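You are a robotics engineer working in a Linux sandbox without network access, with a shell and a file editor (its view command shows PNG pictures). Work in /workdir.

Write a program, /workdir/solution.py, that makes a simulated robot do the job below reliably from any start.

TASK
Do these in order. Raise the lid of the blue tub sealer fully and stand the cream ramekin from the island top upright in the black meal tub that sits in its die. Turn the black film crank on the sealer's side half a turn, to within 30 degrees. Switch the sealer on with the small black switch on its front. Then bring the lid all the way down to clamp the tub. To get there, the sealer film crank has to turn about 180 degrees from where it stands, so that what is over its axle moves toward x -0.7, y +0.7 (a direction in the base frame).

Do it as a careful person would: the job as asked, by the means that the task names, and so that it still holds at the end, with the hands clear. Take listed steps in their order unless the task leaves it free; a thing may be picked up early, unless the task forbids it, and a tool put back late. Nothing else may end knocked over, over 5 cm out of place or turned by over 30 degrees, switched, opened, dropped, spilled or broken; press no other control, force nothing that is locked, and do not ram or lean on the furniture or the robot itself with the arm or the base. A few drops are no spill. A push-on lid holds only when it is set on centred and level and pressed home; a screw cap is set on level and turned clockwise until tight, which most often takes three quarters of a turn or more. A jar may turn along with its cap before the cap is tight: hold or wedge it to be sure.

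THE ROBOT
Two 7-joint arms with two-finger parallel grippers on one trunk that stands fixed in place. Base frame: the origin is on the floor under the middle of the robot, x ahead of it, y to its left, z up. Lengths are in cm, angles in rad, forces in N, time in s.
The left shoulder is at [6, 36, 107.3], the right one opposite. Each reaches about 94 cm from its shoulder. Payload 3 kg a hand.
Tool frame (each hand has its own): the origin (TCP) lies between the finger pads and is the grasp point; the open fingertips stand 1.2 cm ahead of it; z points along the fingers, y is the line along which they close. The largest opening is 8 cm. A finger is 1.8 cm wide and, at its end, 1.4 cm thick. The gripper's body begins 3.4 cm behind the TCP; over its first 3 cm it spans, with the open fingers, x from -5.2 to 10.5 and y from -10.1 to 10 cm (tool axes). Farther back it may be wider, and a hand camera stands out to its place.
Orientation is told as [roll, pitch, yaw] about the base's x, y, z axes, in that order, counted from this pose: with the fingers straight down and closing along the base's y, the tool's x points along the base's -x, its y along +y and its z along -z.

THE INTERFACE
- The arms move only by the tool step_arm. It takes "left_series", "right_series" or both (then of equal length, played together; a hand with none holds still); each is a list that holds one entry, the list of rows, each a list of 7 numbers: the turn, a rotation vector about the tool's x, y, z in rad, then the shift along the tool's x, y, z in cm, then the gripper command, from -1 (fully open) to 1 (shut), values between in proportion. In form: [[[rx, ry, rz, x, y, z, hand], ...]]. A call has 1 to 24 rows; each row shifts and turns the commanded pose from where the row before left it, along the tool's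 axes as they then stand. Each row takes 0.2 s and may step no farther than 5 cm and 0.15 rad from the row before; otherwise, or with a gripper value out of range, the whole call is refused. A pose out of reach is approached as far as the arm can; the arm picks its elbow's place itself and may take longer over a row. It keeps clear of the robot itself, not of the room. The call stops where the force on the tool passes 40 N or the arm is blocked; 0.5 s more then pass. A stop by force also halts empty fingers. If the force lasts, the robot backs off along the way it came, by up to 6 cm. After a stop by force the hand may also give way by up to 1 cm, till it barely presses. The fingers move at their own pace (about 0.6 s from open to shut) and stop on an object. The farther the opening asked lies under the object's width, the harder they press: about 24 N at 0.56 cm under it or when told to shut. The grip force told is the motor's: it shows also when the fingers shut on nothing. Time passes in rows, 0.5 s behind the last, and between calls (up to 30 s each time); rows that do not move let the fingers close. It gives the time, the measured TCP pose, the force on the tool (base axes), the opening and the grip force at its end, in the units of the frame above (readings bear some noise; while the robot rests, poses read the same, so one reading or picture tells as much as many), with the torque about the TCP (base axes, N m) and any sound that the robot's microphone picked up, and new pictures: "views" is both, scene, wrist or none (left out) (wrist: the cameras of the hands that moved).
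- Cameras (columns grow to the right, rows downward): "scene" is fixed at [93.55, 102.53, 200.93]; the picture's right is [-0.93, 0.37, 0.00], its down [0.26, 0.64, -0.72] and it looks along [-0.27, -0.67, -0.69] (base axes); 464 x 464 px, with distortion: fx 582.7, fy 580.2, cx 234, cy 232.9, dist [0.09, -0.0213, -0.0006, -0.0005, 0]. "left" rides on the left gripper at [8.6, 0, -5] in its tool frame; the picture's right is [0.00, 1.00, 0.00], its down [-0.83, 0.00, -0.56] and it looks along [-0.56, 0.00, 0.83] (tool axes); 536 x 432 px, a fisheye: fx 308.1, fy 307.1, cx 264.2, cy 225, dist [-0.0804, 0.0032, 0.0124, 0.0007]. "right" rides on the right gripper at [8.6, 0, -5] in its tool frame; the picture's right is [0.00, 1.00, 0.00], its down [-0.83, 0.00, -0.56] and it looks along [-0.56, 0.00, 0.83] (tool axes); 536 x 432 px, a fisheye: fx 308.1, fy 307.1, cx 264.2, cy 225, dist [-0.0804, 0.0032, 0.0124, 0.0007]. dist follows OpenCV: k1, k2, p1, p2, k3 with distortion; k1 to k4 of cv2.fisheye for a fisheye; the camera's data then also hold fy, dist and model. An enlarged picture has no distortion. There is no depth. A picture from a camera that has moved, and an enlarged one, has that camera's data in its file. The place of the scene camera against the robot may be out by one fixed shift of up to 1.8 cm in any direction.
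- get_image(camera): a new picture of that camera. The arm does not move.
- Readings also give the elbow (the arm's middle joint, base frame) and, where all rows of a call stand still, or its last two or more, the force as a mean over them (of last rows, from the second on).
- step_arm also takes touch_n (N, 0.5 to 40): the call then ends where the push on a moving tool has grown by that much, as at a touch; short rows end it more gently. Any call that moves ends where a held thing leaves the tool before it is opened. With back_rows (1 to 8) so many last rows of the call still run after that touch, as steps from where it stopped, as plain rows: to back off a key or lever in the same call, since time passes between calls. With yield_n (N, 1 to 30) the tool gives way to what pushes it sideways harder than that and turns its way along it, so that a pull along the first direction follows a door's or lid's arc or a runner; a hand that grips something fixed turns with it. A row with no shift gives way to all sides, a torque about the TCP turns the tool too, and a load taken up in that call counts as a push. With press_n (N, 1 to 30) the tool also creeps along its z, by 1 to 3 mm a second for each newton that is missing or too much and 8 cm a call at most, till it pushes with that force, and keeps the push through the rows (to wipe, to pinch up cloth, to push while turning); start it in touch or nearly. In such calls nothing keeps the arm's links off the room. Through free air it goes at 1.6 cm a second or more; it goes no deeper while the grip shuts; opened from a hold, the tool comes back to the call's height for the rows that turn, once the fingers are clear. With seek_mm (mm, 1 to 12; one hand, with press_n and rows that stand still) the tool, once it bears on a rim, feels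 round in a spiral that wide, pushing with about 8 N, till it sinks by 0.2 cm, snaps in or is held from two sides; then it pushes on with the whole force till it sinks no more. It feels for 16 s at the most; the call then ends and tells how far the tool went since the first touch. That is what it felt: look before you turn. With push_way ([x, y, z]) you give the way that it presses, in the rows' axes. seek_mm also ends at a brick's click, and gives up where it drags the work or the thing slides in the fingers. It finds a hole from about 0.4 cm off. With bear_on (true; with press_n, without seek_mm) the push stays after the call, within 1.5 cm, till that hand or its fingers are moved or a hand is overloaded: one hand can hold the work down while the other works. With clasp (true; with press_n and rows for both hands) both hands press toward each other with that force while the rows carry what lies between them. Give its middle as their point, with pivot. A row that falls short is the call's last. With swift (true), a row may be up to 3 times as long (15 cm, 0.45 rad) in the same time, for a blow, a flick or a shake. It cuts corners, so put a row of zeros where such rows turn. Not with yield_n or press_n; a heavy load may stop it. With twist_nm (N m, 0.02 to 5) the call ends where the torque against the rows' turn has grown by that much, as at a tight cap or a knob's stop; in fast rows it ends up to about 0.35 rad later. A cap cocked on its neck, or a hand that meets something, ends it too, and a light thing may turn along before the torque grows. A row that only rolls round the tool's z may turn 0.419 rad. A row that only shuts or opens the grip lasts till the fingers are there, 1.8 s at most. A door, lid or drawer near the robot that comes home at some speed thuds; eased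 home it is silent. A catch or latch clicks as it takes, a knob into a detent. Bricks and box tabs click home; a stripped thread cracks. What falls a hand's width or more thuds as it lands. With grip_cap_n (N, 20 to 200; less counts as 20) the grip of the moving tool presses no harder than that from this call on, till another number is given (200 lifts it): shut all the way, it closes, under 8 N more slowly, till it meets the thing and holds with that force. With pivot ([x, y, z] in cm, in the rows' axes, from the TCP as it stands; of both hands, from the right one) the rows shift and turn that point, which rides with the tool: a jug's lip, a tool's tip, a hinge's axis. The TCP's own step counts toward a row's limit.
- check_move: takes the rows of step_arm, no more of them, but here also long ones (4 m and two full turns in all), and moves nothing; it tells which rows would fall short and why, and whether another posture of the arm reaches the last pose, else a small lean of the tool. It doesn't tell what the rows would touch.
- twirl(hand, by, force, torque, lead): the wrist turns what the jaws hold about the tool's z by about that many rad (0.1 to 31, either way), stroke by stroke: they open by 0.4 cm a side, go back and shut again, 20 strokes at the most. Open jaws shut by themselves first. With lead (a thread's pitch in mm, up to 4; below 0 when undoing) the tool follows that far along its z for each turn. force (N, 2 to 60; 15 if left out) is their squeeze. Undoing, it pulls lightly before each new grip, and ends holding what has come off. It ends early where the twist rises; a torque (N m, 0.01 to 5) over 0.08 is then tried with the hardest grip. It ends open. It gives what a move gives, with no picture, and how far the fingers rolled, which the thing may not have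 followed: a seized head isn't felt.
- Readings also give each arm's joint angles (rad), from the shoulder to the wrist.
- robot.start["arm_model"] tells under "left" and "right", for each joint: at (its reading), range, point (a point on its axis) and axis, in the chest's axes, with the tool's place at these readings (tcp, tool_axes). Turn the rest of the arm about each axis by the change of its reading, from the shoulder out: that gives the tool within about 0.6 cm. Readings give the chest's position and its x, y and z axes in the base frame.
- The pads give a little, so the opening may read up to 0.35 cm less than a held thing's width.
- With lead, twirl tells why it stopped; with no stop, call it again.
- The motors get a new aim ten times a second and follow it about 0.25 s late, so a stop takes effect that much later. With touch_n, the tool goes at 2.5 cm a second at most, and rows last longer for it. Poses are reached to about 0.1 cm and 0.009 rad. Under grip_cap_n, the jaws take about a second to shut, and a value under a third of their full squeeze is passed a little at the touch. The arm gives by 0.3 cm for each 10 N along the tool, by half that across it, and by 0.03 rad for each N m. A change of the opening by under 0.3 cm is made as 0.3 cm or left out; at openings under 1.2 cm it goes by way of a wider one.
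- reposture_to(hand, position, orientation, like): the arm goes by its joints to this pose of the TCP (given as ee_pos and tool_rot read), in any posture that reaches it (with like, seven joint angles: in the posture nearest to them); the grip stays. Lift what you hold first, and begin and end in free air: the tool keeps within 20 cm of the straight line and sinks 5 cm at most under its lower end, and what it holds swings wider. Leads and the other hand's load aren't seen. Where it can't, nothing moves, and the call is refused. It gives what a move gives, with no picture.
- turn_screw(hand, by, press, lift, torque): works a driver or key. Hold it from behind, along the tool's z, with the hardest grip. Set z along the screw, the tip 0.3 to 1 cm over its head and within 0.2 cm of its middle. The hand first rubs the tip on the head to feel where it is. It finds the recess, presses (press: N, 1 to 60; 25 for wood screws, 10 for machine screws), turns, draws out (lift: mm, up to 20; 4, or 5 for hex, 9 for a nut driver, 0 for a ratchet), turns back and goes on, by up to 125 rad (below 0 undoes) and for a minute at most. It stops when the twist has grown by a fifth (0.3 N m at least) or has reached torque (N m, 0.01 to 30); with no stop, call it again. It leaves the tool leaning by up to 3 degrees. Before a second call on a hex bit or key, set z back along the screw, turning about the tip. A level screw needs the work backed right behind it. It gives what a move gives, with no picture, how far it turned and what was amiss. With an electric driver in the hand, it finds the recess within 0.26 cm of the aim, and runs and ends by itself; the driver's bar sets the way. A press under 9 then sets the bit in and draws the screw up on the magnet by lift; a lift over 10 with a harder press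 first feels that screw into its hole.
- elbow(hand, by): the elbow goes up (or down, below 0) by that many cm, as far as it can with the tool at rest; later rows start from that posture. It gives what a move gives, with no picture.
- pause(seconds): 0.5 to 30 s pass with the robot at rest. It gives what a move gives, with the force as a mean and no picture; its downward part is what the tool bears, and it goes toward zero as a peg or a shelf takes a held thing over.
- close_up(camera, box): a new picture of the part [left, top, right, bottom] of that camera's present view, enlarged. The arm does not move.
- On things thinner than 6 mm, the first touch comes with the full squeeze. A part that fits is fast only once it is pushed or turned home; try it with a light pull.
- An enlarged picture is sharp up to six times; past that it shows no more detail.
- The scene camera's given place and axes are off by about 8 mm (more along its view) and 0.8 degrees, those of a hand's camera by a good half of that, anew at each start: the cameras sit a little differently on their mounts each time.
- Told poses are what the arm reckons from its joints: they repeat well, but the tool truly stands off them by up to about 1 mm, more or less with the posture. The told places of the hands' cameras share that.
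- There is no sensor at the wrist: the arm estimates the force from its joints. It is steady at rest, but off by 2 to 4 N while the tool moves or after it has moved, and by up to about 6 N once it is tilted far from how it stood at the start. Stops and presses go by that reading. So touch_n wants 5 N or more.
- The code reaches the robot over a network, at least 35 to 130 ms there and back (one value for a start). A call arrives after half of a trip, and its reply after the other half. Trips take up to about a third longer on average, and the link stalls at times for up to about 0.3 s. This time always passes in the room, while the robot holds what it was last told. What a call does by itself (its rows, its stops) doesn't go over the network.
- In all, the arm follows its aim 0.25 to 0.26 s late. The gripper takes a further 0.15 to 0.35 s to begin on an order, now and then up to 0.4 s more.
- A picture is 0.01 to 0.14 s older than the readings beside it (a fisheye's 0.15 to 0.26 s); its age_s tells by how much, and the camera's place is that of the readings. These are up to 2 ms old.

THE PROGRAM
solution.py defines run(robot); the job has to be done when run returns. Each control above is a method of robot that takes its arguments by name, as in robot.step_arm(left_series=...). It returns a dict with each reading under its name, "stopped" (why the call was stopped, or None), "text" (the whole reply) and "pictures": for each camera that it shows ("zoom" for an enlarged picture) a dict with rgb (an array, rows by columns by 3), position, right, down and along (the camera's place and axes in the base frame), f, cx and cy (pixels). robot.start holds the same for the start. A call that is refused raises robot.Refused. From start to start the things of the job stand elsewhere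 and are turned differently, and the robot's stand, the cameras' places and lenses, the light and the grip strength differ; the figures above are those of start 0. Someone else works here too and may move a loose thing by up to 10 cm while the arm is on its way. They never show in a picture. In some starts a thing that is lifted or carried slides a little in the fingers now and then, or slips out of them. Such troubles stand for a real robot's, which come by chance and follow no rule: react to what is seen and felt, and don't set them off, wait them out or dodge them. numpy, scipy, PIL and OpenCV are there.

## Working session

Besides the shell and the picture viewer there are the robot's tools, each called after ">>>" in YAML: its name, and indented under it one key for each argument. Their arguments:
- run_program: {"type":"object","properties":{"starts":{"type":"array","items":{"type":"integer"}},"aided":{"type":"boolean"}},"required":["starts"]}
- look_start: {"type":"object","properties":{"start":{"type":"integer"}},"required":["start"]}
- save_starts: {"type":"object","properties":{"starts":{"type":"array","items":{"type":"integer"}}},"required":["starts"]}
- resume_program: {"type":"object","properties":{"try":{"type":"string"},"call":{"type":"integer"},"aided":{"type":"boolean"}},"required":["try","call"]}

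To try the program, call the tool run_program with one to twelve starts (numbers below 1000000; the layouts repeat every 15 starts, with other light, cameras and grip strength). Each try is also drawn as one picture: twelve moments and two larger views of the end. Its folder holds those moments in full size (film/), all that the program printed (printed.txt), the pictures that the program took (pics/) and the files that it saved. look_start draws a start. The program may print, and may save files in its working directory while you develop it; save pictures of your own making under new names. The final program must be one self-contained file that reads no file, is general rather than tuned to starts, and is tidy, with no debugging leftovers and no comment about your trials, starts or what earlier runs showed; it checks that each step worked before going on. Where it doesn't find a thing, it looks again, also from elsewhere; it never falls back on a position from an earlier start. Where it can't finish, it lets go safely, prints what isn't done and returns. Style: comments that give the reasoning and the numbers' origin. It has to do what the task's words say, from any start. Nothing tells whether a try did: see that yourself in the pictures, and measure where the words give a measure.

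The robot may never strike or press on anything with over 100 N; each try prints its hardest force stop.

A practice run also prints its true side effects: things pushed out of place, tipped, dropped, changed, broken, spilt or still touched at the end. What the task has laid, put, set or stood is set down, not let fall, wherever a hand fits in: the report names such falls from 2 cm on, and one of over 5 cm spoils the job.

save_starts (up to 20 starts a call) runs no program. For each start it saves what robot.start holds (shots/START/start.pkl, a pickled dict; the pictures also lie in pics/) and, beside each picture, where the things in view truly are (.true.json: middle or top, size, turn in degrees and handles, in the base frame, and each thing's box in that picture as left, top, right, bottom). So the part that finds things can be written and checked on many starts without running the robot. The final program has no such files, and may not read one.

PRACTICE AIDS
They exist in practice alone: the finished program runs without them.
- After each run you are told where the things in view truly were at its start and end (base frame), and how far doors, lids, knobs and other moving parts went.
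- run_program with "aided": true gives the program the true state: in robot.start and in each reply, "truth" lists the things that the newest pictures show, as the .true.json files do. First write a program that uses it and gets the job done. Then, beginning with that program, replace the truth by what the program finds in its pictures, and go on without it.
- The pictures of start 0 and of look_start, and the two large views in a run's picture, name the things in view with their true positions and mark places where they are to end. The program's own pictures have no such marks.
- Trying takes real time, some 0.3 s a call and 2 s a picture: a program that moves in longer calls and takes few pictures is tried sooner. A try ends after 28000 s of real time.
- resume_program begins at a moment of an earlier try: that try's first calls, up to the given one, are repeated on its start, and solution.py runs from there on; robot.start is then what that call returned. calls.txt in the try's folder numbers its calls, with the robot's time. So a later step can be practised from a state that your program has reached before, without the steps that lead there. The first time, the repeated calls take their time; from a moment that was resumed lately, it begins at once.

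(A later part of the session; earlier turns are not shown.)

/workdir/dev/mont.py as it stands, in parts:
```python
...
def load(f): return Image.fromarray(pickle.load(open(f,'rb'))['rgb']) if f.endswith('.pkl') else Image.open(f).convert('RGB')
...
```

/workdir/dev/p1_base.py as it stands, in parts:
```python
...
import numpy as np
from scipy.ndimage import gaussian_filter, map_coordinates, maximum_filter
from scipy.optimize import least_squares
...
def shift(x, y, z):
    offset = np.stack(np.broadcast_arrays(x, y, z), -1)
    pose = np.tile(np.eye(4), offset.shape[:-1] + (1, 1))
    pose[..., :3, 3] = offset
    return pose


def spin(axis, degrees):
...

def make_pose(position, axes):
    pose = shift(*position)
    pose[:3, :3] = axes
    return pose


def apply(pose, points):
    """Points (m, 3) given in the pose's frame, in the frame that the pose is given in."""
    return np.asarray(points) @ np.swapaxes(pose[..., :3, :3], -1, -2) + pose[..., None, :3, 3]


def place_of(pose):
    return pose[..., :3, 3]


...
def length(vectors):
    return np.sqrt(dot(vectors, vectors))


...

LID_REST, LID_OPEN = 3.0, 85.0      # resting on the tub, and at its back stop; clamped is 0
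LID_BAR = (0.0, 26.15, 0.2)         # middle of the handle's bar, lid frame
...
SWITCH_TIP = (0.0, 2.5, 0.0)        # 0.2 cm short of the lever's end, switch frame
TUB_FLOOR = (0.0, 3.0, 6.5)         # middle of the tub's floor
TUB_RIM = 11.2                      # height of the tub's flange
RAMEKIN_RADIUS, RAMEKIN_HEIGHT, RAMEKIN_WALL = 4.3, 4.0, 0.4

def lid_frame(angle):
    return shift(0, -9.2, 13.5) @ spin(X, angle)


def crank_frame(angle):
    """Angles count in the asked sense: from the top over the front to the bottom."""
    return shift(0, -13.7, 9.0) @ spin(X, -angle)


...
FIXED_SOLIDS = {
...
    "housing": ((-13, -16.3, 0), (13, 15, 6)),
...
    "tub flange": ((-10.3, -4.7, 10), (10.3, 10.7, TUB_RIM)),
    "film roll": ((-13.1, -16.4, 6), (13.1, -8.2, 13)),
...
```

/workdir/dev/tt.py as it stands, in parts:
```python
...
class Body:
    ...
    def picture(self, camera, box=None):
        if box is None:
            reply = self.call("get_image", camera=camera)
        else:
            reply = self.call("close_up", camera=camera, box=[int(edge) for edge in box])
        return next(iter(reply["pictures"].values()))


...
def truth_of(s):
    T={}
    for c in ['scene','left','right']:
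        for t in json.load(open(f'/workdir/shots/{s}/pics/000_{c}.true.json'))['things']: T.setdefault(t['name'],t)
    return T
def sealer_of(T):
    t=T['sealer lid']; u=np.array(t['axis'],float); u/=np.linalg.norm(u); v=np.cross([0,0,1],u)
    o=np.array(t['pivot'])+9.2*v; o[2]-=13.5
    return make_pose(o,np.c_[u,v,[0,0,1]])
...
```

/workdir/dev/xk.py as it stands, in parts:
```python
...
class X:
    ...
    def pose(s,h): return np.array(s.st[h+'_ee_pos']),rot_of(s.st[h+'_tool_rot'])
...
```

>>> save_starts:
  starts: [31,32,33,35,36,37,38,39,40,41,42,45,49,54,56,57,59,73,88,103]

```text
shots/31: start.pkl, pics/000_scene.true.json, pics/000_right.true.json, pics/000_left.true.json
shots/32: start.pkl, pics/000_scene.true.json, pics/000_right.true.json, pics/000_left.true.json
shots/33: start.pkl, pics/000_scene.true.json, pics/000_right.true.json, pics/000_left.true.json
shots/35: start.pkl, pics/000_scene.true.json, pics/000_right.true.json, pics/000_left.true.json
shots/36: start.pkl, pics/000_scene.true.json, pics/000_right.true.json, pics/000_left.true.json
shots/37: start.pkl, pics/000_scene.true.json, pics/000_right.true.json, pics/000_left.true.json
shots/38: start.pkl, pics/000_scene.true.json, pics/000_right.true.json, pics/000_left.true.json
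shots/39: start.pkl, pics/000_scene.true.json, pics/000_right.true.json, pics/000_left.true.json
shots/40: start.pkl, pics/000_scene.true.json, pics/000_right.true.json, pics/000_left.true.json
shots/41: start.pkl, pics/000_scene.true.json, pics/000_right.true.json, pics/000_left.true.json
shots/42: start.pkl, pics/000_scene.true.json, pics/000_right.true.json, pics/000_left.true.json
shots/45: start.pkl, pics/000_scene.true.json, pics/000_right.true.json, pics/000_left.true.json
shots/49: start.pkl, pics/000_scene.true.json, pics/000_right.true.json, pics/000_left.true.json
shots/54: start.pkl, pics/000_scene.true.json, pics/000_right.true.json, pics/000_left.true.json
shots/56: start.pkl, pics/000_scene.true.json, pics/000_right.true.json, pics/000_left.true.json
shots/57: start.pkl, pics/000_scene.true.json, pics/000_right.true.json, pics/000_left.true.json
shots/59: start.pkl, pics/000_scene.true.json, pics/000_right.true.json, pics/000_left.true.json
shots/73: start.pkl, pics/000_scene.true.json, pics/000_right.true.json, pics/000_left.true.json
shots/88: start.pkl, pics/000_scene.true.json, pics/000_right.true.json, pics/000_left.true.json
shots/103: start.pkl, pics/000_scene.true.json, pics/000_right.true.json, pics/000_left.true.json
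```

```bash
cd /workdir/dev; cat > p4_vision.py <<'E'


# --------------------------------------------------------------------------------------
# Seeing.  Pictures are resampled onto the plane where a thing is looked for, so that all
# cameras are treated alike and sizes are known in cm.
# --------------------------------------------------------------------------------------

# The cameras' places as told: the spread of their errors in cm and in rad, for each axis.
CAMERA_SPREAD = {"scene": (1.0, 0.012), "left": (0.4, 0.007), "right": (0.4, 0.007)}
HAND_CAMERA = np.array([8.6, 0.0, -5.0])        # tool frame


class View:
    """A picture with its camera's model; the correction makes up for the mount's error."""

    def __init__(self, camera, picture, correction):
        self.camera = camera
        self.rgb = picture["rgb"].astype(np.float32)
        self.size = np.array(self.rgb.shape[1::-1])
        self.told = make_pose(picture["position"],
                              np.c_[picture["right"], picture["down"], picture["along"]])
        self.pose = self.told @ correction
        self.focal = np.array([picture["f"], picture.get("fy", picture["f"])])
        self.centre = np.array([picture["cx"], picture["cy"]])
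        self.fisheye = picture.get("model") == "fisheye"
        k = picture.get("dist", np.zeros(5))
        # The tangential terms of the scene camera shift a point by under half a pixel.
        self.bend = [*k[3::-1], 1] if self.fisheye else [k[4], k[1], k[0], 1]

    def project(self, points):
        """The pixels of points in the base frame; NaN for those far outside of the view."""
        local = (points - place_of(self.pose)) @ self.pose[:3, :3]
        sideways = length(local[..., :2]) + 1e-9
        angle = np.arctan2(sideways, local[..., Z])
        angle = np.where(angle < 1.35, angle, np.nan)
        radius = angle if self.fisheye else np.tan(angle)
        radius = radius * np.maximum(np.polyval(self.bend, radius**2), 0.8)
        return self.centre + self.focal * local[..., :2] * (radius / sideways)[..., None]

    def rays(self, pixels):
        """The directions of pixels, camera frame."""
        flat = (pixels - self.centre) / self.focal
        bent = radius = length(flat) + 1e-9
        for _ in range(8):
            radius = bent / np.polyval(self.bend, radius**2)
        angle = radius if self.fisheye else np.arctan(radius)
        return np.concatenate([flat * (np.sin(angle) / bent)[..., None], np.cos(angle)[..., None]], -1)

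    def colours(self, points):
        """The colours (rows, columns, 3) at points (rows, columns, 3); NaN outside of the view."""
        pixels = np.nan_to_num(self.project(points), nan=-9).astype(np.float32)
        return cv2.remap(self.rgb, np.clip(pixels, -9, 9999), None, cv2.INTER_LINEAR,
                         borderValue=(np.nan,) * 3)

    def flatten(self, plane, half_x, half_y, cell):
        """The picture on a frame's x-y plane, and the place (x, y) in it of every cell."""
        x, y = np.meshgrid(np.arange(-half_x, half_x, cell), np.arange(-half_y, half_y, cell))
        return self.colours(apply(plane, np.stack([x, y, 0 * x], -1))), np.stack([x, y], -1)

    def box_around(self, points):
        """The square for a close-up of these points, or None if they are not all in view."""
        pixels = self.project(points)
        if not np.all((pixels > 0) & (pixels < self.size)):
            return None
        # Past six times, enlarging shows no more.
        half = np.clip(np.ptp(pixels, axis=0).max() / 2, self.size.max() / 12, self.size.min() / 2 - 1)
        middle = np.clip((pixels.min(0) + pixels.max(0)) / 2, half, self.size - half)
        return np.r_[middle - half, middle + half]


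def yellowness(rgb):
    """About 0.35 for the label, under 0.12 for steel and floor, in any light."""
    return (np.minimum(rgb[..., 0], rgb[..., 1]) - rgb[..., 2]) / (rgb.sum(-1) + 30)


def blueness(rgb):
    """+1 for the sealer's paint, -1 for the greys and browns around it."""
    return np.clip(((rgb[..., 2] - rgb[..., 0]) / (rgb.sum(-1) + 30) - 0.04) / 0.03, -1, 1)


def painted_parts(lid, crank):
    """What a camera sees of the sealer, as (frame, box, +1 if it is blue and -1 if not)."""
    fixed, lid, crank = np.eye(4), lid_frame(lid), crank_frame(crank)
    return [(fixed, FIXED_SOLIDS["housing"], 1), (fixed, FIXED_SOLIDS["die"], -1),
            (fixed, ((-13, -16.3, 6), (-12, -8.2, 13)), 1),                 # the two cheeks
            (fixed, ((12, -16.3, 6), (13, -8.2, 13)), 1),
            (fixed, ((-12, -15.5, 7.2), (12, -11.9, 10.8)), -1),            # the film
            (lid, ((-12, 0.4, -1.4), (12, 21.7, 1.1)), 1),
            (lid, ((-11, 1.5, -2.5), (11, 21, -1.4)), -1),                  # the hot plate
            (lid, ((-6.3, 25.3, -0.6), (6.3, 27, 1.0)), -1),                # the handle's bar
            (crank, ((-14.2, -0.7, -1.6), (-13.2, 0.7, 3.8)), -1),          # the crank's arm
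            (crank, ((-19.3, -0.8, 2.6), (-14.2, 0.8, 4.2)), -1)]           # and its grip


def paint_match(view, guesses):
    """How well the blue in a picture fits each guess (sealer frame, lid angle, crank angle).

    Rays are cast at the sealer's boxes; the score is the share of the picture that is blue
    where the guess says so, less the share that is not.
    """
    pixels = np.stack(np.meshgrid(*(np.arange(2, size, 4) for size in view.size)), -1).reshape(-1, 2)
    seen = blueness(cv2.blur(view.rgb, (3, 3))[pixels[:, 1], pixels[:, 0]])
    rays = view.rays(pixels)
    scores = []
    for sealer, lid, crank in guesses:
        nearest, blue = np.full(len(rays), np.inf), np.zeros(len(rays), bool)
        for frame, box, paint in painted_parts(lid, crank):
            camera = np.linalg.inv(sealer @ frame) @ view.pose
            ways = camera[:3, :3] @ rays.T + 1e-12
            sides = (np.array(box) - place_of(camera))[..., None] / ways
            enter, leave = sides.min(0).max(0), sides.max(0).min(0)
            hit = (enter < leave) & (enter > 0) & (enter < nearest)
            nearest[hit], blue[hit] = enter[hit], paint > 0
        scores.append(np.mean(seen * blue))
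    return np.array(scores)


def label_frame(sealer):
    return sealer @ lid_frame(LID_REST) @ shift(*LABEL_MIDDLE)


def find_label(view, plane, reach, cell):
    """The frame of the yellow label within reach of a plane's origin, or None.

    The label's size and the blue around it tell it from other yellow things.  The frame may
    be turned by half a turn; of the two, it is the one nearer to the plane's own x.
    """
    rgb, places = view.flatten(plane, reach, reach, cell)
    yellow = (yellowness(rgb) > 0.16).astype(np.uint8)
    for outline in cv2.findContours(yellow, cv2.RETR_EXTERNAL, cv2.CHAIN_APPROX_SIMPLE)[0]:
        middle, sides, angle = cv2.minAreaRect(outline)
        if np.any(np.abs(np.sort(sides)[::-1] * cell - 2 * LABEL_HALF) > (1.8, 1.2)):
            continue
        angle = (angle + 90 * (sides[0] < sides[1]) + 90) % 180 - 90
        label = plane @ shift(*(places[0, 0] + cell * np.array(middle)), 0) @ spin(Z, angle)
        around, spots = view.flatten(label, 8, 5, 0.5)
        if np.mean(blueness(around)[np.any(np.abs(spots) > LABEL_HALF + 1, -1)] > 0) > 0.6:
            return label
    return None


def find_sealer(views):
    """The sealer's frame to about 2 cm from pictures of the whole place, or None."""
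    level = shift(50, 0, ISLAND_TOP + place_of(label_frame(np.eye(4)))[Z])
    labels = [find_label(view, level, 110, 0.25) for view in views]
    ahead = shift(0, -place_of(label_frame(np.eye(4)))[Y], ISLAND_TOP - level[Z, 3])
    guesses = [(label @ spin(Z, turn) @ ahead, LID_REST, 0)
               for label in labels if label is not None for turn in (0, 180)]
    if not guesses:
        return None
    return guesses[np.argmax(sum(paint_match(view, guesses) for view in views))][0]


def label_edges(view, sealer):
    """Rays (4, n, 3) to points on the label's edges at -x, +x, -y and +y, or None."""
    label = find_label(view, label_frame(sealer), 11, 0.05)
    if label is None:
        return None
    across = np.linspace(-0.4, 0.4, 81)
    rays = []
    for axis, side in ((X, -1), (X, 1), (Y, -1), (Y, 1)):
        points = np.zeros((12, len(across), 3))
        points[..., axis] = side * (LABEL_HALF[axis] + across)
        points[..., 1 - axis] = np.linspace(-0.85, 0.85, 12)[:, None] * LABEL_HALF[1 - axis]
        rgb = view.colours(apply(label, points))
        drop = -gaussian_filter(rgb[..., 0] - rgb[..., 2], (0, 3), order=(0, 1), mode="nearest")
        if not np.all(drop.max(1) > 0):
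            return None
        weight = np.maximum(drop - drop.max(1, keepdims=True) / 2, 0)
        edge = (weight[..., None] * points).sum(1) / weight.sum(1)[:, None]
        rays.append(view.rays(view.project(apply(label, edge))))
    return np.array(rays)


def small_pose(values):
    return make_pose(values[:3], Rotation.from_rotvec(values[3:]).as_matrix())


def fit_sealer(sealer, sightings):
    """The sealer's frame and the cameras' corrections that fit all (view, edge rays) best.

    A mount's error turns with the hand while the label stays, so views from several sides
    tell the two apart.  Also gives the largest misfit of a view, in cm.
    """
    cameras = sorted({view.camera for view, _ in sightings})
    # The sealer stands level; its height is held only loosely to that of the island.
    spreads = np.concatenate([[5, 5, 1, 0.2]] + [np.repeat(CAMERA_SPREAD[c], 3) for c in cameras])
    wanted = np.outer(LABEL_HALF, (-1, 1)).reshape(4, 1)

    def unpack(values):
        values = values * spreads
        corrections = dict(zip(cameras, map(small_pose, values[4:].reshape(-1, 6))))
        return sealer @ small_pose(np.insert(values[:4], 3, (0, 0))), corrections

    def misfits(values):
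        frame, corrections = unpack(values)
        for view, rays in sightings:
            camera = np.linalg.inv(label_frame(frame)) @ view.told @ corrections[view.camera]
            ways = rays @ camera[:3, :3].T
            points = place_of(camera) - ways * (camera[Z, 3] / ways[..., Z:])
            yield np.vstack([points[:2, :, X], points[2:, :, Y]]) - wanted

    def residuals(values):
        # The arm's error of up to 1 mm is common to the 12 points of an edge.
        return np.concatenate([values] + [misfit.ravel() / 0.12 for misfit in misfits(values)])

    values = least_squares(residuals, np.zeros(len(spreads))).x
    return *unpack(values), max(np.sqrt(np.mean(misfit**2)) for misfit in misfits(values))


def find_rims(view, plane, half_x, half_y, cell):
    """Where the ramekin's rim may lie on a plane: (score, middle in the base frame), best first.

    The score is the share of the rim's circle along which edges run with it, less the share
    along which they run across.  It ignores whether the rim is lighter or darker than its
    ground, because on the shiny steel it may be either.
    """
    rgb, places = view.flatten(plane, half_x + RAMEKIN_RADIUS, half_y + RAMEKIN_RADIUS, cell)
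    shade = np.log(rgb.mean(-1) + 20)
    slope = gaussian_filter(shade, 0.8, order=(0, 1)) + 1j * gaussian_filter(shade, 0.8, order=(1, 0))
    # Doubling the angle drops the edge's sign; changes under 2 % for each cell are grain.
    edges = np.nan_to_num(slope**2 / (np.abs(slope) ** 2 + 0.02**2))
    reach = int(RAMEKIN_RADIUS / cell) + 3
    y, x = np.mgrid[-reach:reach + 1, -reach:reach + 1] * cell
    ring = np.exp(-0.5 * ((np.hypot(x, y) - RAMEKIN_RADIUS + RAMEKIN_WALL / 2) / 0.15) ** 2)
    ring = ring / ring.sum() * np.exp(2j * np.arctan2(y, x))
    score = sum(cv2.filter2D(part(edges).astype(np.float32), -1, part(ring).copy(),
                             borderType=cv2.BORDER_CONSTANT) for part in (np.real, np.imag))
    peaks = ((score == maximum_filter(score, int(3 / cell))) & (score > 0.15)
             & np.all(np.abs(places) <= (half_x, half_y), -1))
    middles = apply(plane, np.c_[places[peaks], np.zeros(peaks.sum())])
    return sorted(zip(score[peaks], middles), key=lambda peak: -peak[0])
E
python3 - <<'E'
s=open('p1_base.py').read()
s=s.replace('''LID_REST, LID_OPEN''','''ISLAND_TOP = 88.0                   # base frame; a first guess that the close look refines
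LABEL_MIDDLE = (0.0, 11.0, 1.1)     # the yellow label on the lid, lid frame
LABEL_HALF = np.array([5.6, 2.0])
LID_REST, LID_OPEN''',1)
s=s.replace("TUB_FLOOR = (0.0, 3.0, 6.5) ","TUB_FLOOR = (0.0, 3.0, 6.9) ").replace("= 4.3, 4.0, 0.4","= 4.3, 4.0, 0.35").replace("gaussian_filter, map_coordinates, maximum","gaussian_filter, maximum")
open('p1_base.py','w').write(s)
E
cat > t_see.py <<'E'
import os
for s in sorted(os.listdir('/workdir/shots'),key=int):
    T=truth_of(s); d=pickle.load(open(f'/workdir/shots/{s}/start.pkl','rb')); S=sealer_of(T); t0=time.time()
    V=[View(c,d['pictures'][c],np.eye(4)) for c in ('scene','left','right')]
    F=find_sealer(V)
    if F is None: print(s,'NONE'); continue
    E=np.linalg.inv(S)@F; level=shift(50,0,103.2)
    n=''.join(v.camera[0] if find_label(v,level,110,.25) is not None else '-' for v in V)
    m=sum(paint_match(v,[(F,3,0),(F@shift(0,3.5,0)@spin(Z,180),3,0)]) for v in V)
    out=''
    for v in V:
        R=find_rims(v,S@shift(5,45,4),25,28,0.2); true=np.array(T['ramekin']['centre'])+[0,0,2]
        g=[r[0] for r in R if length(r[1]-true)<3]; b=[r[0] for r in R if length(r[1]-true)>=3]
        out+=f' {max(g+[0]):.2f}/{max(b+[0]):.2f}'
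    print(s,n,np.round(E[:2,3],1),round(np.degrees(np.arctan2(E[1,0],E[0,0])),1),round(m[1]/m[0],2),out, np.round(apply(np.linalg.inv(S),[true])[0,:2]),round(S[2,3],1))
E
cat p1_base.py p2_arm.py p3_plan.py p4_vision.py p5_body.py p6_job.py mock.py t_see.py > tt.py; time python3 tt.py
```

```text
0 slr [-0.4 -0.4] -0.0 0.21  0.84/0.74 0.78/0.29 0.70/0.46 [-6. 19.] 88.0
1 slr [-0.2 -0.1] 0.0 0.67  0.84/0.27 0.73/0.32 0.75/0.55 [-11.  31.] 88.0
2 s-r [0.4 0.9] 0.0 1.56  0.00/0.89 0.67/0.41 0.70/0.46 [-8. 29.] 88.0
3 sl- [-1.4 -0.1] 0.0 -0.11  0.77/0.40 0.61/0.31 0.69/0.57 [-9. 36.] 88.0
4 s-r [-1.  -0.8] 1.2 0.6  0.86/0.34 0.88/0.32 0.72/0.31 [-15.  26.] 88.0
5 slr [ 0.1 -1.1] 1.0 0.7  0.80/0.29 0.77/0.35 0.66/0.67 [-9. 36.] 88.0
6 sl- [-0.5  0.2] 1.6 -0.2  0.79/0.27 0.78/0.29 0.78/0.44 [-15.  30.] 88.0
7 sl- [ 0.7 -0.4] -0.0 -0.17  0.89/0.37 0.82/0.35 0.84/0.34 [-0. 29.] 88.0
8 slr [0.9 1.1] 0.0 0.69  0.89/0.26 0.76/0.41 0.79/0.48 [-5. 29.] 88.0
9 slr [-0.5  0.4] -0.0 0.32  0.84/0.24 0.63/0.31 0.70/0.57 [-15.  53.] 88.0
10 slr [1.3 0.4] -0.0 0.67  0.91/0.31 0.84/0.30 0.66/0.62 [-4. 33.] 88.0
11 slr [0.  0.3] 0.0 0.71  0.76/0.54 0.90/0.29 0.79/0.42 [-7. 34.] 88.0
12 slr [ 0.2 -0.2] 0.0 0.47  0.88/0.30 0.84/0.46 0.77/0.39 [ 5. 34.] 88.0
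13 sl- [-0.2  0.4] 0.0 0.79  0.89/0.46 0.72/0.46 0.68/0.38 [-16.  29.] 88.0
14 s-- [ 0.4 -0.5] -0.0 -0.45  0.79/0.46 0.89/0.37 0.87/0.47 [-6. 23.] 88.0
15 slr [-0.9  1.1] -0.0 -0.61  0.78/0.30 0.84/0.31 0.81/0.41 [-6. 19.] 88.0
16 s-- [0.2 0.5] 0.0 1.11  0.86/0.24 0.91/0.40 0.80/0.63 [-11.  31.] 88.0
17 sl- [-0.9 -1.2] 0.0 1.31  0.83/0.34 0.88/0.32 0.69/0.61 [-8. 29.] 88.0
18 sl- [-1.5 -1.2] 0.0 2.57  0.86/0.25 0.81/0.61 0.77/0.34 [-9. 36.] 88.0
19 s-r [0.6 1.1] 0.0 0.77  0.00/0.77 0.90/0.63 0.69/0.38 [-15.  26.] 88.0
20 slr [-0.1  0.1] -0.0 0.56  0.81/0.34 0.63/0.31 0.67/0.58 [-9. 36.] 88.0
21 sl- [ 0.1 -0.2] -0.0 -0.67  0.84/0.23 0.85/0.29 0.85/0.50 [-15.  30.] 88.0
22 slr [-0.4 -0.9] -0.0 0.73  0.90/0.35 0.81/0.50 0.77/0.45 [-0. 29.] 88.0
23 slr [0.  0.4] 0.0 0.75  0.76/0.92 0.84/0.54 0.80/0.46 [-5. 29.] 88.0
24 s-- [-1.3  0.2] -0.0 1.15  0.80/0.24 0.86/0.30 0.65/0.50 [-15.  53.] 88.0
25 slr [0.1 0.2] -0.0 0.6  0.00/0.68 0.88/0.30 0.77/0.55 [-4. 33.] 88.0
26 sl- [-1.  0.] 0.0 0.39  0.84/0.25 0.78/0.46 0.78/0.37 [-7. 34.] 88.0
27 sl- [-1.9 -0.1] 0.0 -2.55  0.76/0.35 0.85/0.30 0.73/0.41 [ 5. 34.] 88.0
28 slr [-0.2  0. ] 0.0 0.74  0.87/0.29 0.74/0.34 0.73/0.30 [-16.  29.] 88.0
29 slr [ 1.  -0.3] -0.0 0.72  0.82/0.32 0.90/0.31 0.84/0.31 [-6. 23.] 88.0
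30 slr [-0.3 -0.9] -1.5 0.62  0.49/0.25 0.78/0.28 0.72/0.45 [-6. 19.] 88.0
31 slr [-0.2  0. ] 0.0 0.82  0.80/0.33 0.74/0.51 0.73/0.45 [-11.  31.] 88.0
32 sl- [ 0.5 -0.7] 0.0 1.53  0.85/0.30 0.79/0.48 0.80/0.45 [-8. 29.] 88.0
33 s-r [-0.9 -0.6] 0.0 0.44  0.87/0.23 0.61/0.50 0.76/0.58 [-9. 36.] 88.0
34 s-r [0.1 0.1] 0.0 0.65  0.87/0.30 0.88/0.38 0.81/0.34 [-15.  26.] 88.0
35 s-r [-0.3  0.6] -0.0 2.45  0.86/0.29 0.86/0.30 0.80/0.66 [-9. 36.] 88.0
36 s-- [-1.7 -1.5] -0.0 1.39  0.88/0.26 0.83/0.29 0.87/0.48 [-15.  30.] 88.0
37 -lr [ 0.4 -0.4] -0.0 0.12  0.00/0.81 0.80/0.31 0.76/0.43 [-0. 29.] 88.0
38 -lr [-0.5 -0.1] 0.0 1.2  0.88/0.25 0.88/0.71 0.74/0.55 [-5. 29.] 88.0
39 sl- [-0.3  0.8] -0.0 -1.43  0.74/0.35 0.62/0.30 0.74/0.50 [-15.  53.] 88.0
40 slr [-1.3  0.8] -0.0 0.72  0.86/0.33 0.82/0.35 0.82/0.36 [-4. 33.] 88.0
41 slr [-0.2  0.4] 0.0 0.66  0.00/0.80 0.83/0.35 0.78/0.43 [-7. 34.] 88.0
42 sl- [-0.5 -1.4] 0.0 1.39  0.89/0.31 0.74/0.54 0.73/0.48 [ 5. 34.] 88.0
43 slr [-0.6 -0.2] 0.0 0.9  0.86/0.31 0.72/0.48 0.70/0.30 [-16.  29.] 88.0
44 slr [-0.2  0.2] -0.0 0.58  0.84/0.41 0.87/0.35 0.87/0.51 [-6. 23.] 88.0
45 -l- [-0.5 -0.5] -0.0 -0.04  0.82/0.54 0.73/0.39 0.70/0.46 [-6. 19.] 88.0
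49 s-r [-0.  -0.3] 0.0 0.29  0.92/0.29 0.90/0.35 0.86/0.33 [-15.  26.] 88.0
54 slr [-0.5  1.3] -0.0 0.71  0.72/0.42 0.58/0.33 0.77/0.42 [-15.  53.] 88.0
56 slr [0.5 0.1] 0.0 0.75  0.81/0.53 0.84/0.32 0.82/0.33 [-7. 34.] 88.0
57 s-- [ 0.6 -1.6] 0.0 -12.74  0.89/0.30 0.88/0.31 0.79/0.34 [ 5. 34.] 88.0
58 s-r [-0.4  0.3] 0.0 1.09  0.86/0.29 0.71/0.34 0.79/0.44 [-16.  29.] 88.0
59 slr [-0.1 -0.2] -0.0 -2.21  0.87/0.32 0.87/0.33 0.91/0.51 [-6. 23.] 88.0
73 s-r [-0.2  0.6] 0.0 1.15  0.84/0.25 0.72/0.43 0.71/0.32 [-16.  29.] 88.0
88 slr [-0.2 -0.1] 0.0 0.87  0.87/0.49 0.77/0.44 0.76/0.36 [-16.  29.] 88.0
103 s-r [-1.2 -0.6] 0.0 0.69  0.86/0.26 0.73/0.43 0.79/0.33 [-16.  29.] 88.0/workdir/dev/tt.py:657: RuntimeWarning: invalid value encountered in divide
  edges = np.nan_to_num(slope**2 / (np.abs(slope) ** 2 + 0.02**2))

real	0m47.069s
user	0m45.889s
sys	0m3.831s
```

```bash
cd /workdir/dev; cat > t_col.py <<'E'
import os
rows=[]
for s in sorted(os.listdir('/workdir/shots'),key=int):
    T=truth_of(s); d=pickle.load(open(f'/workdir/shots/{s}/start.pkl','rb')); S=sealer_of(T)
    for c in ('scene','left','right'):
        v=View(c,d['pictures'][c],np.eye(4))
        rgb,pl=v.flatten(label_frame(S),9,8,0.4)
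        if np.isnan(rgb).mean()>.2: continue
        lid=np.nanmedian(rgb[np.abs(pl[...,1])>4.5],0); 
        y=yellowness(rgb); lab=rgb.reshape(-1,3)[np.argsort(-np.nan_to_num(y).ravel())[50]]
        bg=np.median(v.rgb.reshape(-1,3),0)
        b=lambda r:(r[...,2]-r[...,0])/(r.sum(-1)+30)
        g=lambda r:((r[...,2]+r[...,1])/2-r[...,0])/(r.sum(-1)+30)
        rows.append((b(lid),b(bg),g(lid),g(bg),yellowness(lab),yellowness(bg),lid.mean(),int(s),'slr'.index(c[0])))
R=np.array(rows); np.set_printoptions(precision=3,suppress=True,linewidth=150)
print(np.percentile(R[:,:7],[0,5,50,95,100],axis=0)); print(np.percentile(R[:,0]-R[:,1],[0,5,50,100]),np.percentile(R[:,2]-R[:,3],[0,5,50,100]))
print(R[np.argsort(R[:,0]-R[:,1])[:5]])
E
cat p1_base.py p2_arm.py p3_plan.py p4_vision.py p5_body.py p6_job.py mock.py t_col.py > tt.py; time python3 tt.py 2>&1 | tail -20
```

```text
[[ -0.018  -0.134  -0.008  -0.104   0.02    0.015  56.023]
 [  0.024  -0.118   0.03   -0.088   0.223   0.039  69.427]
 [  0.064  -0.089   0.063  -0.062   0.277   0.054 100.263]
 [  0.096  -0.054   0.087  -0.037   0.307   0.066 143.77 ]
 [  0.151  -0.015   0.126  -0.004   0.313   0.076 189.299]]
[0.097 0.115 0.154 0.188] [0.081 0.094 0.124 0.153]
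[[  0.014  -0.083   0.019  -0.062   0.207   0.042 126.329  45.      0.   ]
 [  0.049  -0.051   0.053  -0.029   0.267   0.043  76.791  32.      1.   ]
 [ -0.018  -0.119  -0.008  -0.089   0.223   0.06  144.896  58.      1.   ]
 [  0.024  -0.078   0.029  -0.052   0.245   0.05   84.948  18.      2.   ]
 [  0.006  -0.096   0.019  -0.066   0.248   0.06   91.286  32.      2.   ]]
real	0m1.751s
user	0m1.426s
sys	0m0.189s
```

```bash
cd /workdir/dev; python3 - <<'E'
s=open('p4_vision.py').read()
s=s.replace('''    """A picture with its camera's model; the correction makes up for the mount's error."""

    def __init__(self, camera, picture, correction):
        self.camera = camera
        self.rgb = picture["rgb"].astype(np.float32)''','''    """A picture with its camera's model.

    The correction makes up for the error of the camera's mount, the gains for its colour cast.
    """

    def __init__(self, camera, picture, correction, gains):
        self.camera = camera
        self.rgb = (picture["rgb"] * gains).astype(np.float32)''')
s=s.replace('''def yellowness(rgb):
    """About 0.35 for the label, under 0.12 for steel and floor, in any light."""''','''def grey_gains(picture):
    """Gains that make the bulk of a picture of the room (floor tiles and steel) neutral."""
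    bulk = np.median(picture["rgb"].reshape(-1, 3), axis=0) + 5.0
    return bulk.mean() / bulk


def yellowness(rgb):
    """0.15 to 0.3 for the label, near 0 for steel and floor."""''')
s=s.replace('''    """+1 for the sealer's paint, -1 for the greys and browns around it."""
    return np.clip(((rgb[..., 2] - rgb[..., 0]) / (rgb.sum(-1) + 30) - 0.04) / 0.03, -1, 1)''','''    """+1 for the sealer's paint, whose blue outweighs its red by 0.1 to 0.2, and -1 for grey."""
    return np.clip(((rgb[..., 2] - rgb[..., 0]) / (rgb.sum(-1) + 30) - 0.07) / 0.04, -1, 1)''')
s=s.replace("yellowness(rgb) > 0.16","yellowness(rgb) > 0.09")
s=s.replace("""    slope = gaussian_filter(shade, 0.8, order=(0, 1)) + 1j * gaussian_filter(shade, 0.8, order=(1, 0))
""","""    slope = np.nan_to_num(gaussian_filter(shade, 0.8, order=(0, 1))
                          + 1j * gaussian_filter(shade, 0.8, order=(1, 0)))
""").replace("edges = np.nan_to_num(slope**2 / (np.abs(slope) ** 2 + 0.02**2))","edges = slope**2 / (np.abs(slope) ** 2 + 0.02**2)")
open('p4_vision.py','w').write(s)
E
cat > t_see.py <<'E'
import os
worst=[]
for s in sorted(os.listdir('/workdir/shots'),key=int):
    T=truth_of(s); d=pickle.load(open(f'/workdir/shots/{s}/start.pkl','rb')); S=sealer_of(T); t0=time.time()
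    V=[View(c,d['pictures'][c],np.eye(4),grey_gains(d['pictures'][c])) for c in ('scene','left','right')]
    F=find_sealer(V)
    if F is None: print(s,'NONE'); continue
    E=np.linalg.inv(S)@F; level=shift(50,0,103.2)
    n=''.join(v.camera[0] if find_label(v,level,110,.25) is not None else '-' for v in V)
    m=sum(paint_match(v,[(F,3,0),(F@shift(0,3.5,0)@spin(Z,180),3,0)]) for v in V)
    print(f'{s}:{n} {length(E[:2,3]):.1f} {np.degrees(np.arctan2(E[1,0],E[0,0])):.1f} {m[1]/m[0]:.2f}',end=' | ')
E
cat p1_base.py p2_arm.py p3_plan.py p4_vision.py p5_body.py p6_job.py mock.py t_see.py > tt.py; time python3 tt.py
```

```text
0:slr 3.2 -0.0 0.60 | 1:slr 0.3 0.0 0.82 | 2:slr 0.7 0.0 0.82 | 3:slr 1.4 0.0 0.80 | 4:s-r 0.3 0.0 0.71 | 5:slr 1.2 -0.0 0.74 | 6:sl- 0.7 -0.0 0.66 | 7:slr 0.8 -0.0 0.70 | 8:slr 1.5 0.0 0.78 | 9:slr 0.5 -0.0 0.67 | 10:slr 1.3 -0.0 0.71 | 11:slr 2.9 0.0 0.81 | 12:slr 0.4 0.0 0.70 | 13:slr 0.5 0.0 0.88 | 14:slr 0.7 -0.0 0.71 | 15:slr 1.3 -0.0 0.68 | 16:slr 0.6 0.0 0.82 | 17:slr 1.0 0.0 0.77 | 18:slr 0.9 0.0 0.75 | 19:s-r 1.2 0.0 0.82 | 20:slr 0.0 -0.0 0.71 | 21:slr 0.2 -0.0 0.63 | 22:slr 1.0 -0.0 0.76 | 23:slr 0.4 0.0 0.80 | 24:slr 1.4 -0.0 0.79 | 25:slr 0.2 -0.0 0.75 | 26:slr 0.8 0.0 0.72 | 27:slr 1.1 0.0 0.72 | 28:slr 0.1 0.0 0.83 | 29:slr 1.0 -0.0 0.83 | 30:slr 0.9 -0.0 0.70 | 31:slr 0.3 0.0 0.85 | 32:slr 0.7 0.0 0.77 | 33:slr 0.1 0.0 0.71 | 34:s-r 0.2 0.0 0.81 | 35:slr 0.4 -0.0 0.74 | 36:slr 0.5 -0.0 0.71 | 37:slr 0.6 -0.0 0.58 | 38:slr 0.8 0.0 0.76 | 39:sl- 0.8 -0.0 0.74 | 40:slr 1.6 -0.0 0.77 | 41:slr 3.3 0.0 0.79 | 42:slr 1.4 0.0 0.71 | 43:slr 0.7 0.0 0.91 | 44:slr 1.2 -0.0 0.67 | 45:sl- 0.8 -0.0 0.55 | 49:s-r 0.2 0.0 0.76 | 54:slr 1.4 -0.0 0.80 | 56:slr 0.4 0.0 0.83 | 57:slr 1.8 0.0 0.68 | 58:slr 0.5 0.0 0.83 | 59:slr 2.7 -0.0 0.61 | 73:slr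 0.7 0.0 0.81 | 88:slr 0.3 0.0 0.86 | 103:slr 0.8 0.0 0.88 | 
real	0m42.991s
user	0m43.171s
sys	0m2.828s
```

```bash
cd /workdir; ls; ls dev; wc -l dev/*.py; cat dev/p1_base.py
```

```text
dev
pics
runs
shots
solution.py
start0
summ.py
core.py
e1.py
e2.py
e3.py
e4.py
kin.py
meas.py
mock.py
mont.py
o1.txt
o2.txt
p1_base.py
p2_arm.py
p3_plan.py
p4_vision.py
p5_body.py
p6_job.py
t_col.py
t_plan.py
t_see.py
tt.py
xk.py
xlib.py
   432 dev/core.py
    21 dev/e1.py
    41 dev/e2.py
    12 dev/e3.py
    36 dev/e4.py
    42 dev/kin.py
    24 dev/meas.py
    23 dev/mock.py
     8 dev/mont.py
   143 dev/p1_base.py
   136 dev/p2_arm.py
   156 dev/p3_plan.py
   242 dev/p4_vision.py
   102 dev/p5_body.py
   140 dev/p6_job.py
    17 dev/t_col.py
    15 dev/t_plan.py
    11 dev/t_see.py
   953 dev/tt.py
   106 dev/xk.py
    64 dev/xlib.py
  2724 total
"""Load a tub sealer: lid up, ramekin in, film crank half a turn, switch on, lid clamped.

The sealer is bolted down, so it is located once, precisely, and its lid, crank and switch
are then worked along their known arcs.  For every move many grasps are tried on a model of
the arms and the room, and the one with the most room to spare is taken.  Every step is
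checked by feel and in a picture before the next one begins.

Lengths are in cm and forces in N.  Joint angles are in rad, all other angles in degrees.
A pose is a 4 x 4 matrix.
"""
from collections import namedtuple

import cv2
import numpy as np
from scipy.ndimage import gaussian_filter, maximum_filter
from scipy.optimize import least_squares
from scipy.sparse.csgraph import dijkstra
from scipy.spatial.transform import Rotation


class Failure(Exception):
    """A step did not work; the text says why."""


# --------------------------------------------------------------------------------------
# Poses.  Every function broadcasts, so that many candidates are handled at once.
# --------------------------------------------------------------------------------------

X, Y, Z = 0, 1, 2


def shift(x, y, z):
    offset = np.stack(np.broadcast_arrays(x, y, z), -1)
    pose = np.tile(np.eye(4), offset.shape[:-1] + (1, 1))
    pose[..., :3, 3] = offset
    return pose


def spin(axis, degrees):
    angle = np.radians(degrees)
    pose = np.tile(np.eye(4), np.shape(angle) + (1, 1))
    i, j = (axis + 1) % 3, (axis + 2) % 3
    pose[..., i, i] = pose[..., j, j] = np.cos(angle)
    pose[..., j, i] = np.sin(angle)
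    pose[..., i, j] = -np.sin(angle)
    return pose


def make_pose(position, axes):
    pose = shift(*position)
    pose[:3, :3] = axes
    return pose


def apply(pose, points):
    """Points (m, 3) given in the pose's frame, in the frame that the pose is given in."""
    return np.asarray(points) @ np.swapaxes(pose[..., :3, :3], -1, -2) + pose[..., None, :3, 3]


def place_of(pose):
    return pose[..., :3, 3]


def dot(a, b):
    return (a * b).sum(-1)


def length(vectors):
    return np.sqrt(dot(vectors, vectors))


def grid(*values):
    """Every combination of the values, as one flat array for each argument."""
    return [axis.ravel().astype(float) for axis in np.meshgrid(*values, indexing="ij")]


def wrap(degrees):
    return (degrees + 180.0) % 360.0 - 180.0


def steps(first, last, longest):
    """Evenly spaced values from first to last, no farther apart than longest."""
    return np.linspace(first, last, max(1, int(np.ceil(abs(last - first) / longest))) + 1)


# --------------------------------------------------------------------------------------
# The things of the job, as measured in close-up pictures.
# Sealer frame: origin on the island top under the sealer's middle, x along the lid's hinge
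# (the crank is on the -x side), y toward the front, z up.
# --------------------------------------------------------------------------------------

ISLAND_TOP = 88.0                   # base frame; a first guess that the close look refines
LABEL_MIDDLE = (0.0, 11.0, 1.1)     # the yellow label on the lid, lid frame
LABEL_HALF = np.array([5.6, 2.0])
LID_REST, LID_OPEN = 3.0, 85.0      # resting on the tub, and at its back stop; clamped is 0
LID_BAR = (0.0, 26.15, 0.2)         # middle of the handle's bar, lid frame
CRANK_GRIP = (-18.2, 0.0, 3.4)      # 1.1 cm from the end of the 5 cm long grip, crank frame
SWITCH_THROW = 50.0                 # the lever points 25 degrees down when off, 25 up when on
SWITCH_TIP = (0.0, 2.5, 0.0)        # 0.2 cm short of the lever's end, switch frame
TUB_FLOOR = (0.0, 3.0, 6.9)         # middle of the tub's floor
TUB_RIM = 11.2                      # height of the tub's flange
RAMEKIN_RADIUS, RAMEKIN_HEIGHT, RAMEKIN_WALL = 4.3, 4.0, 0.35


def lid_frame(angle):
    return shift(0, -9.2, 13.5) @ spin(X, angle)


def crank_frame(angle):
    """Angles count in the asked sense: from the top over the front to the bottom."""
    return shift(0, -13.7, 9.0) @ spin(X, -angle)


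def switch_frame(angle):
    return shift(10.0, 15.0, 3.6) @ spin(X, angle - SWITCH_THROW / 2)


# Solids as (lowest corner, highest corner) in the sealer frame.
FIXED_SOLIDS = {
    "island": ((-20.4, -21, -88), (150, 80, 0)),
    "housing": ((-13, -16.3, 0), (13, 15, 6)),
    "die": ((-13.1, -8, 6), (13.1, 11.8, 10.7)),
    "tub flange": ((-10.3, -4.7, 10), (10.3, 10.7, TUB_RIM)),
    "film roll": ((-13.1, -16.4, 6), (13.1, -8.2, 13)),
    "crank": ((-19.4, -18, 4.7), (-13, -9.4, 13.3)),        # all that it sweeps
    "switch": ((9.3, 15, 2), (10.7, 17.8, 5.2)),
    # Flat things (thermometer, cloth) may lie anywhere on the island top.
    "flat things": ((-20.4, 15, 0), (40, 80, 2.9)),
    # The island beyond the sealer is crowded, with things that get taller farther out.
    "low things": ((14.5, -21, 0), (40, 19, 4.2)),
    "printer": ((18, -21, 0), (40, 10, 12)),
    "socket": ((23, -24, 0), (40, -11, 28)),
    "tall things": ((31, -21, 0), (150, 80, 31)),
}
LID_SOLIDS = {      # lid frame
    "lid": ((-12.2, -0.3, -2.7), (12.2, 21.9, 1.3)),
    "handle": ((-6.6, 21.9, -0.7), (6.6, 27.1, 1.1)),
}
ROBOT_SOLIDS = {    # base frame
    "platform": ((-25, -51, 0), (18, 51, 74)),
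    "mast": ((-23, -4, 74), (-15, 4, 220)),
    "behind": ((-130, -200, 0), (-30, 200, 250)),           # never looked at, so kept out of
}
```

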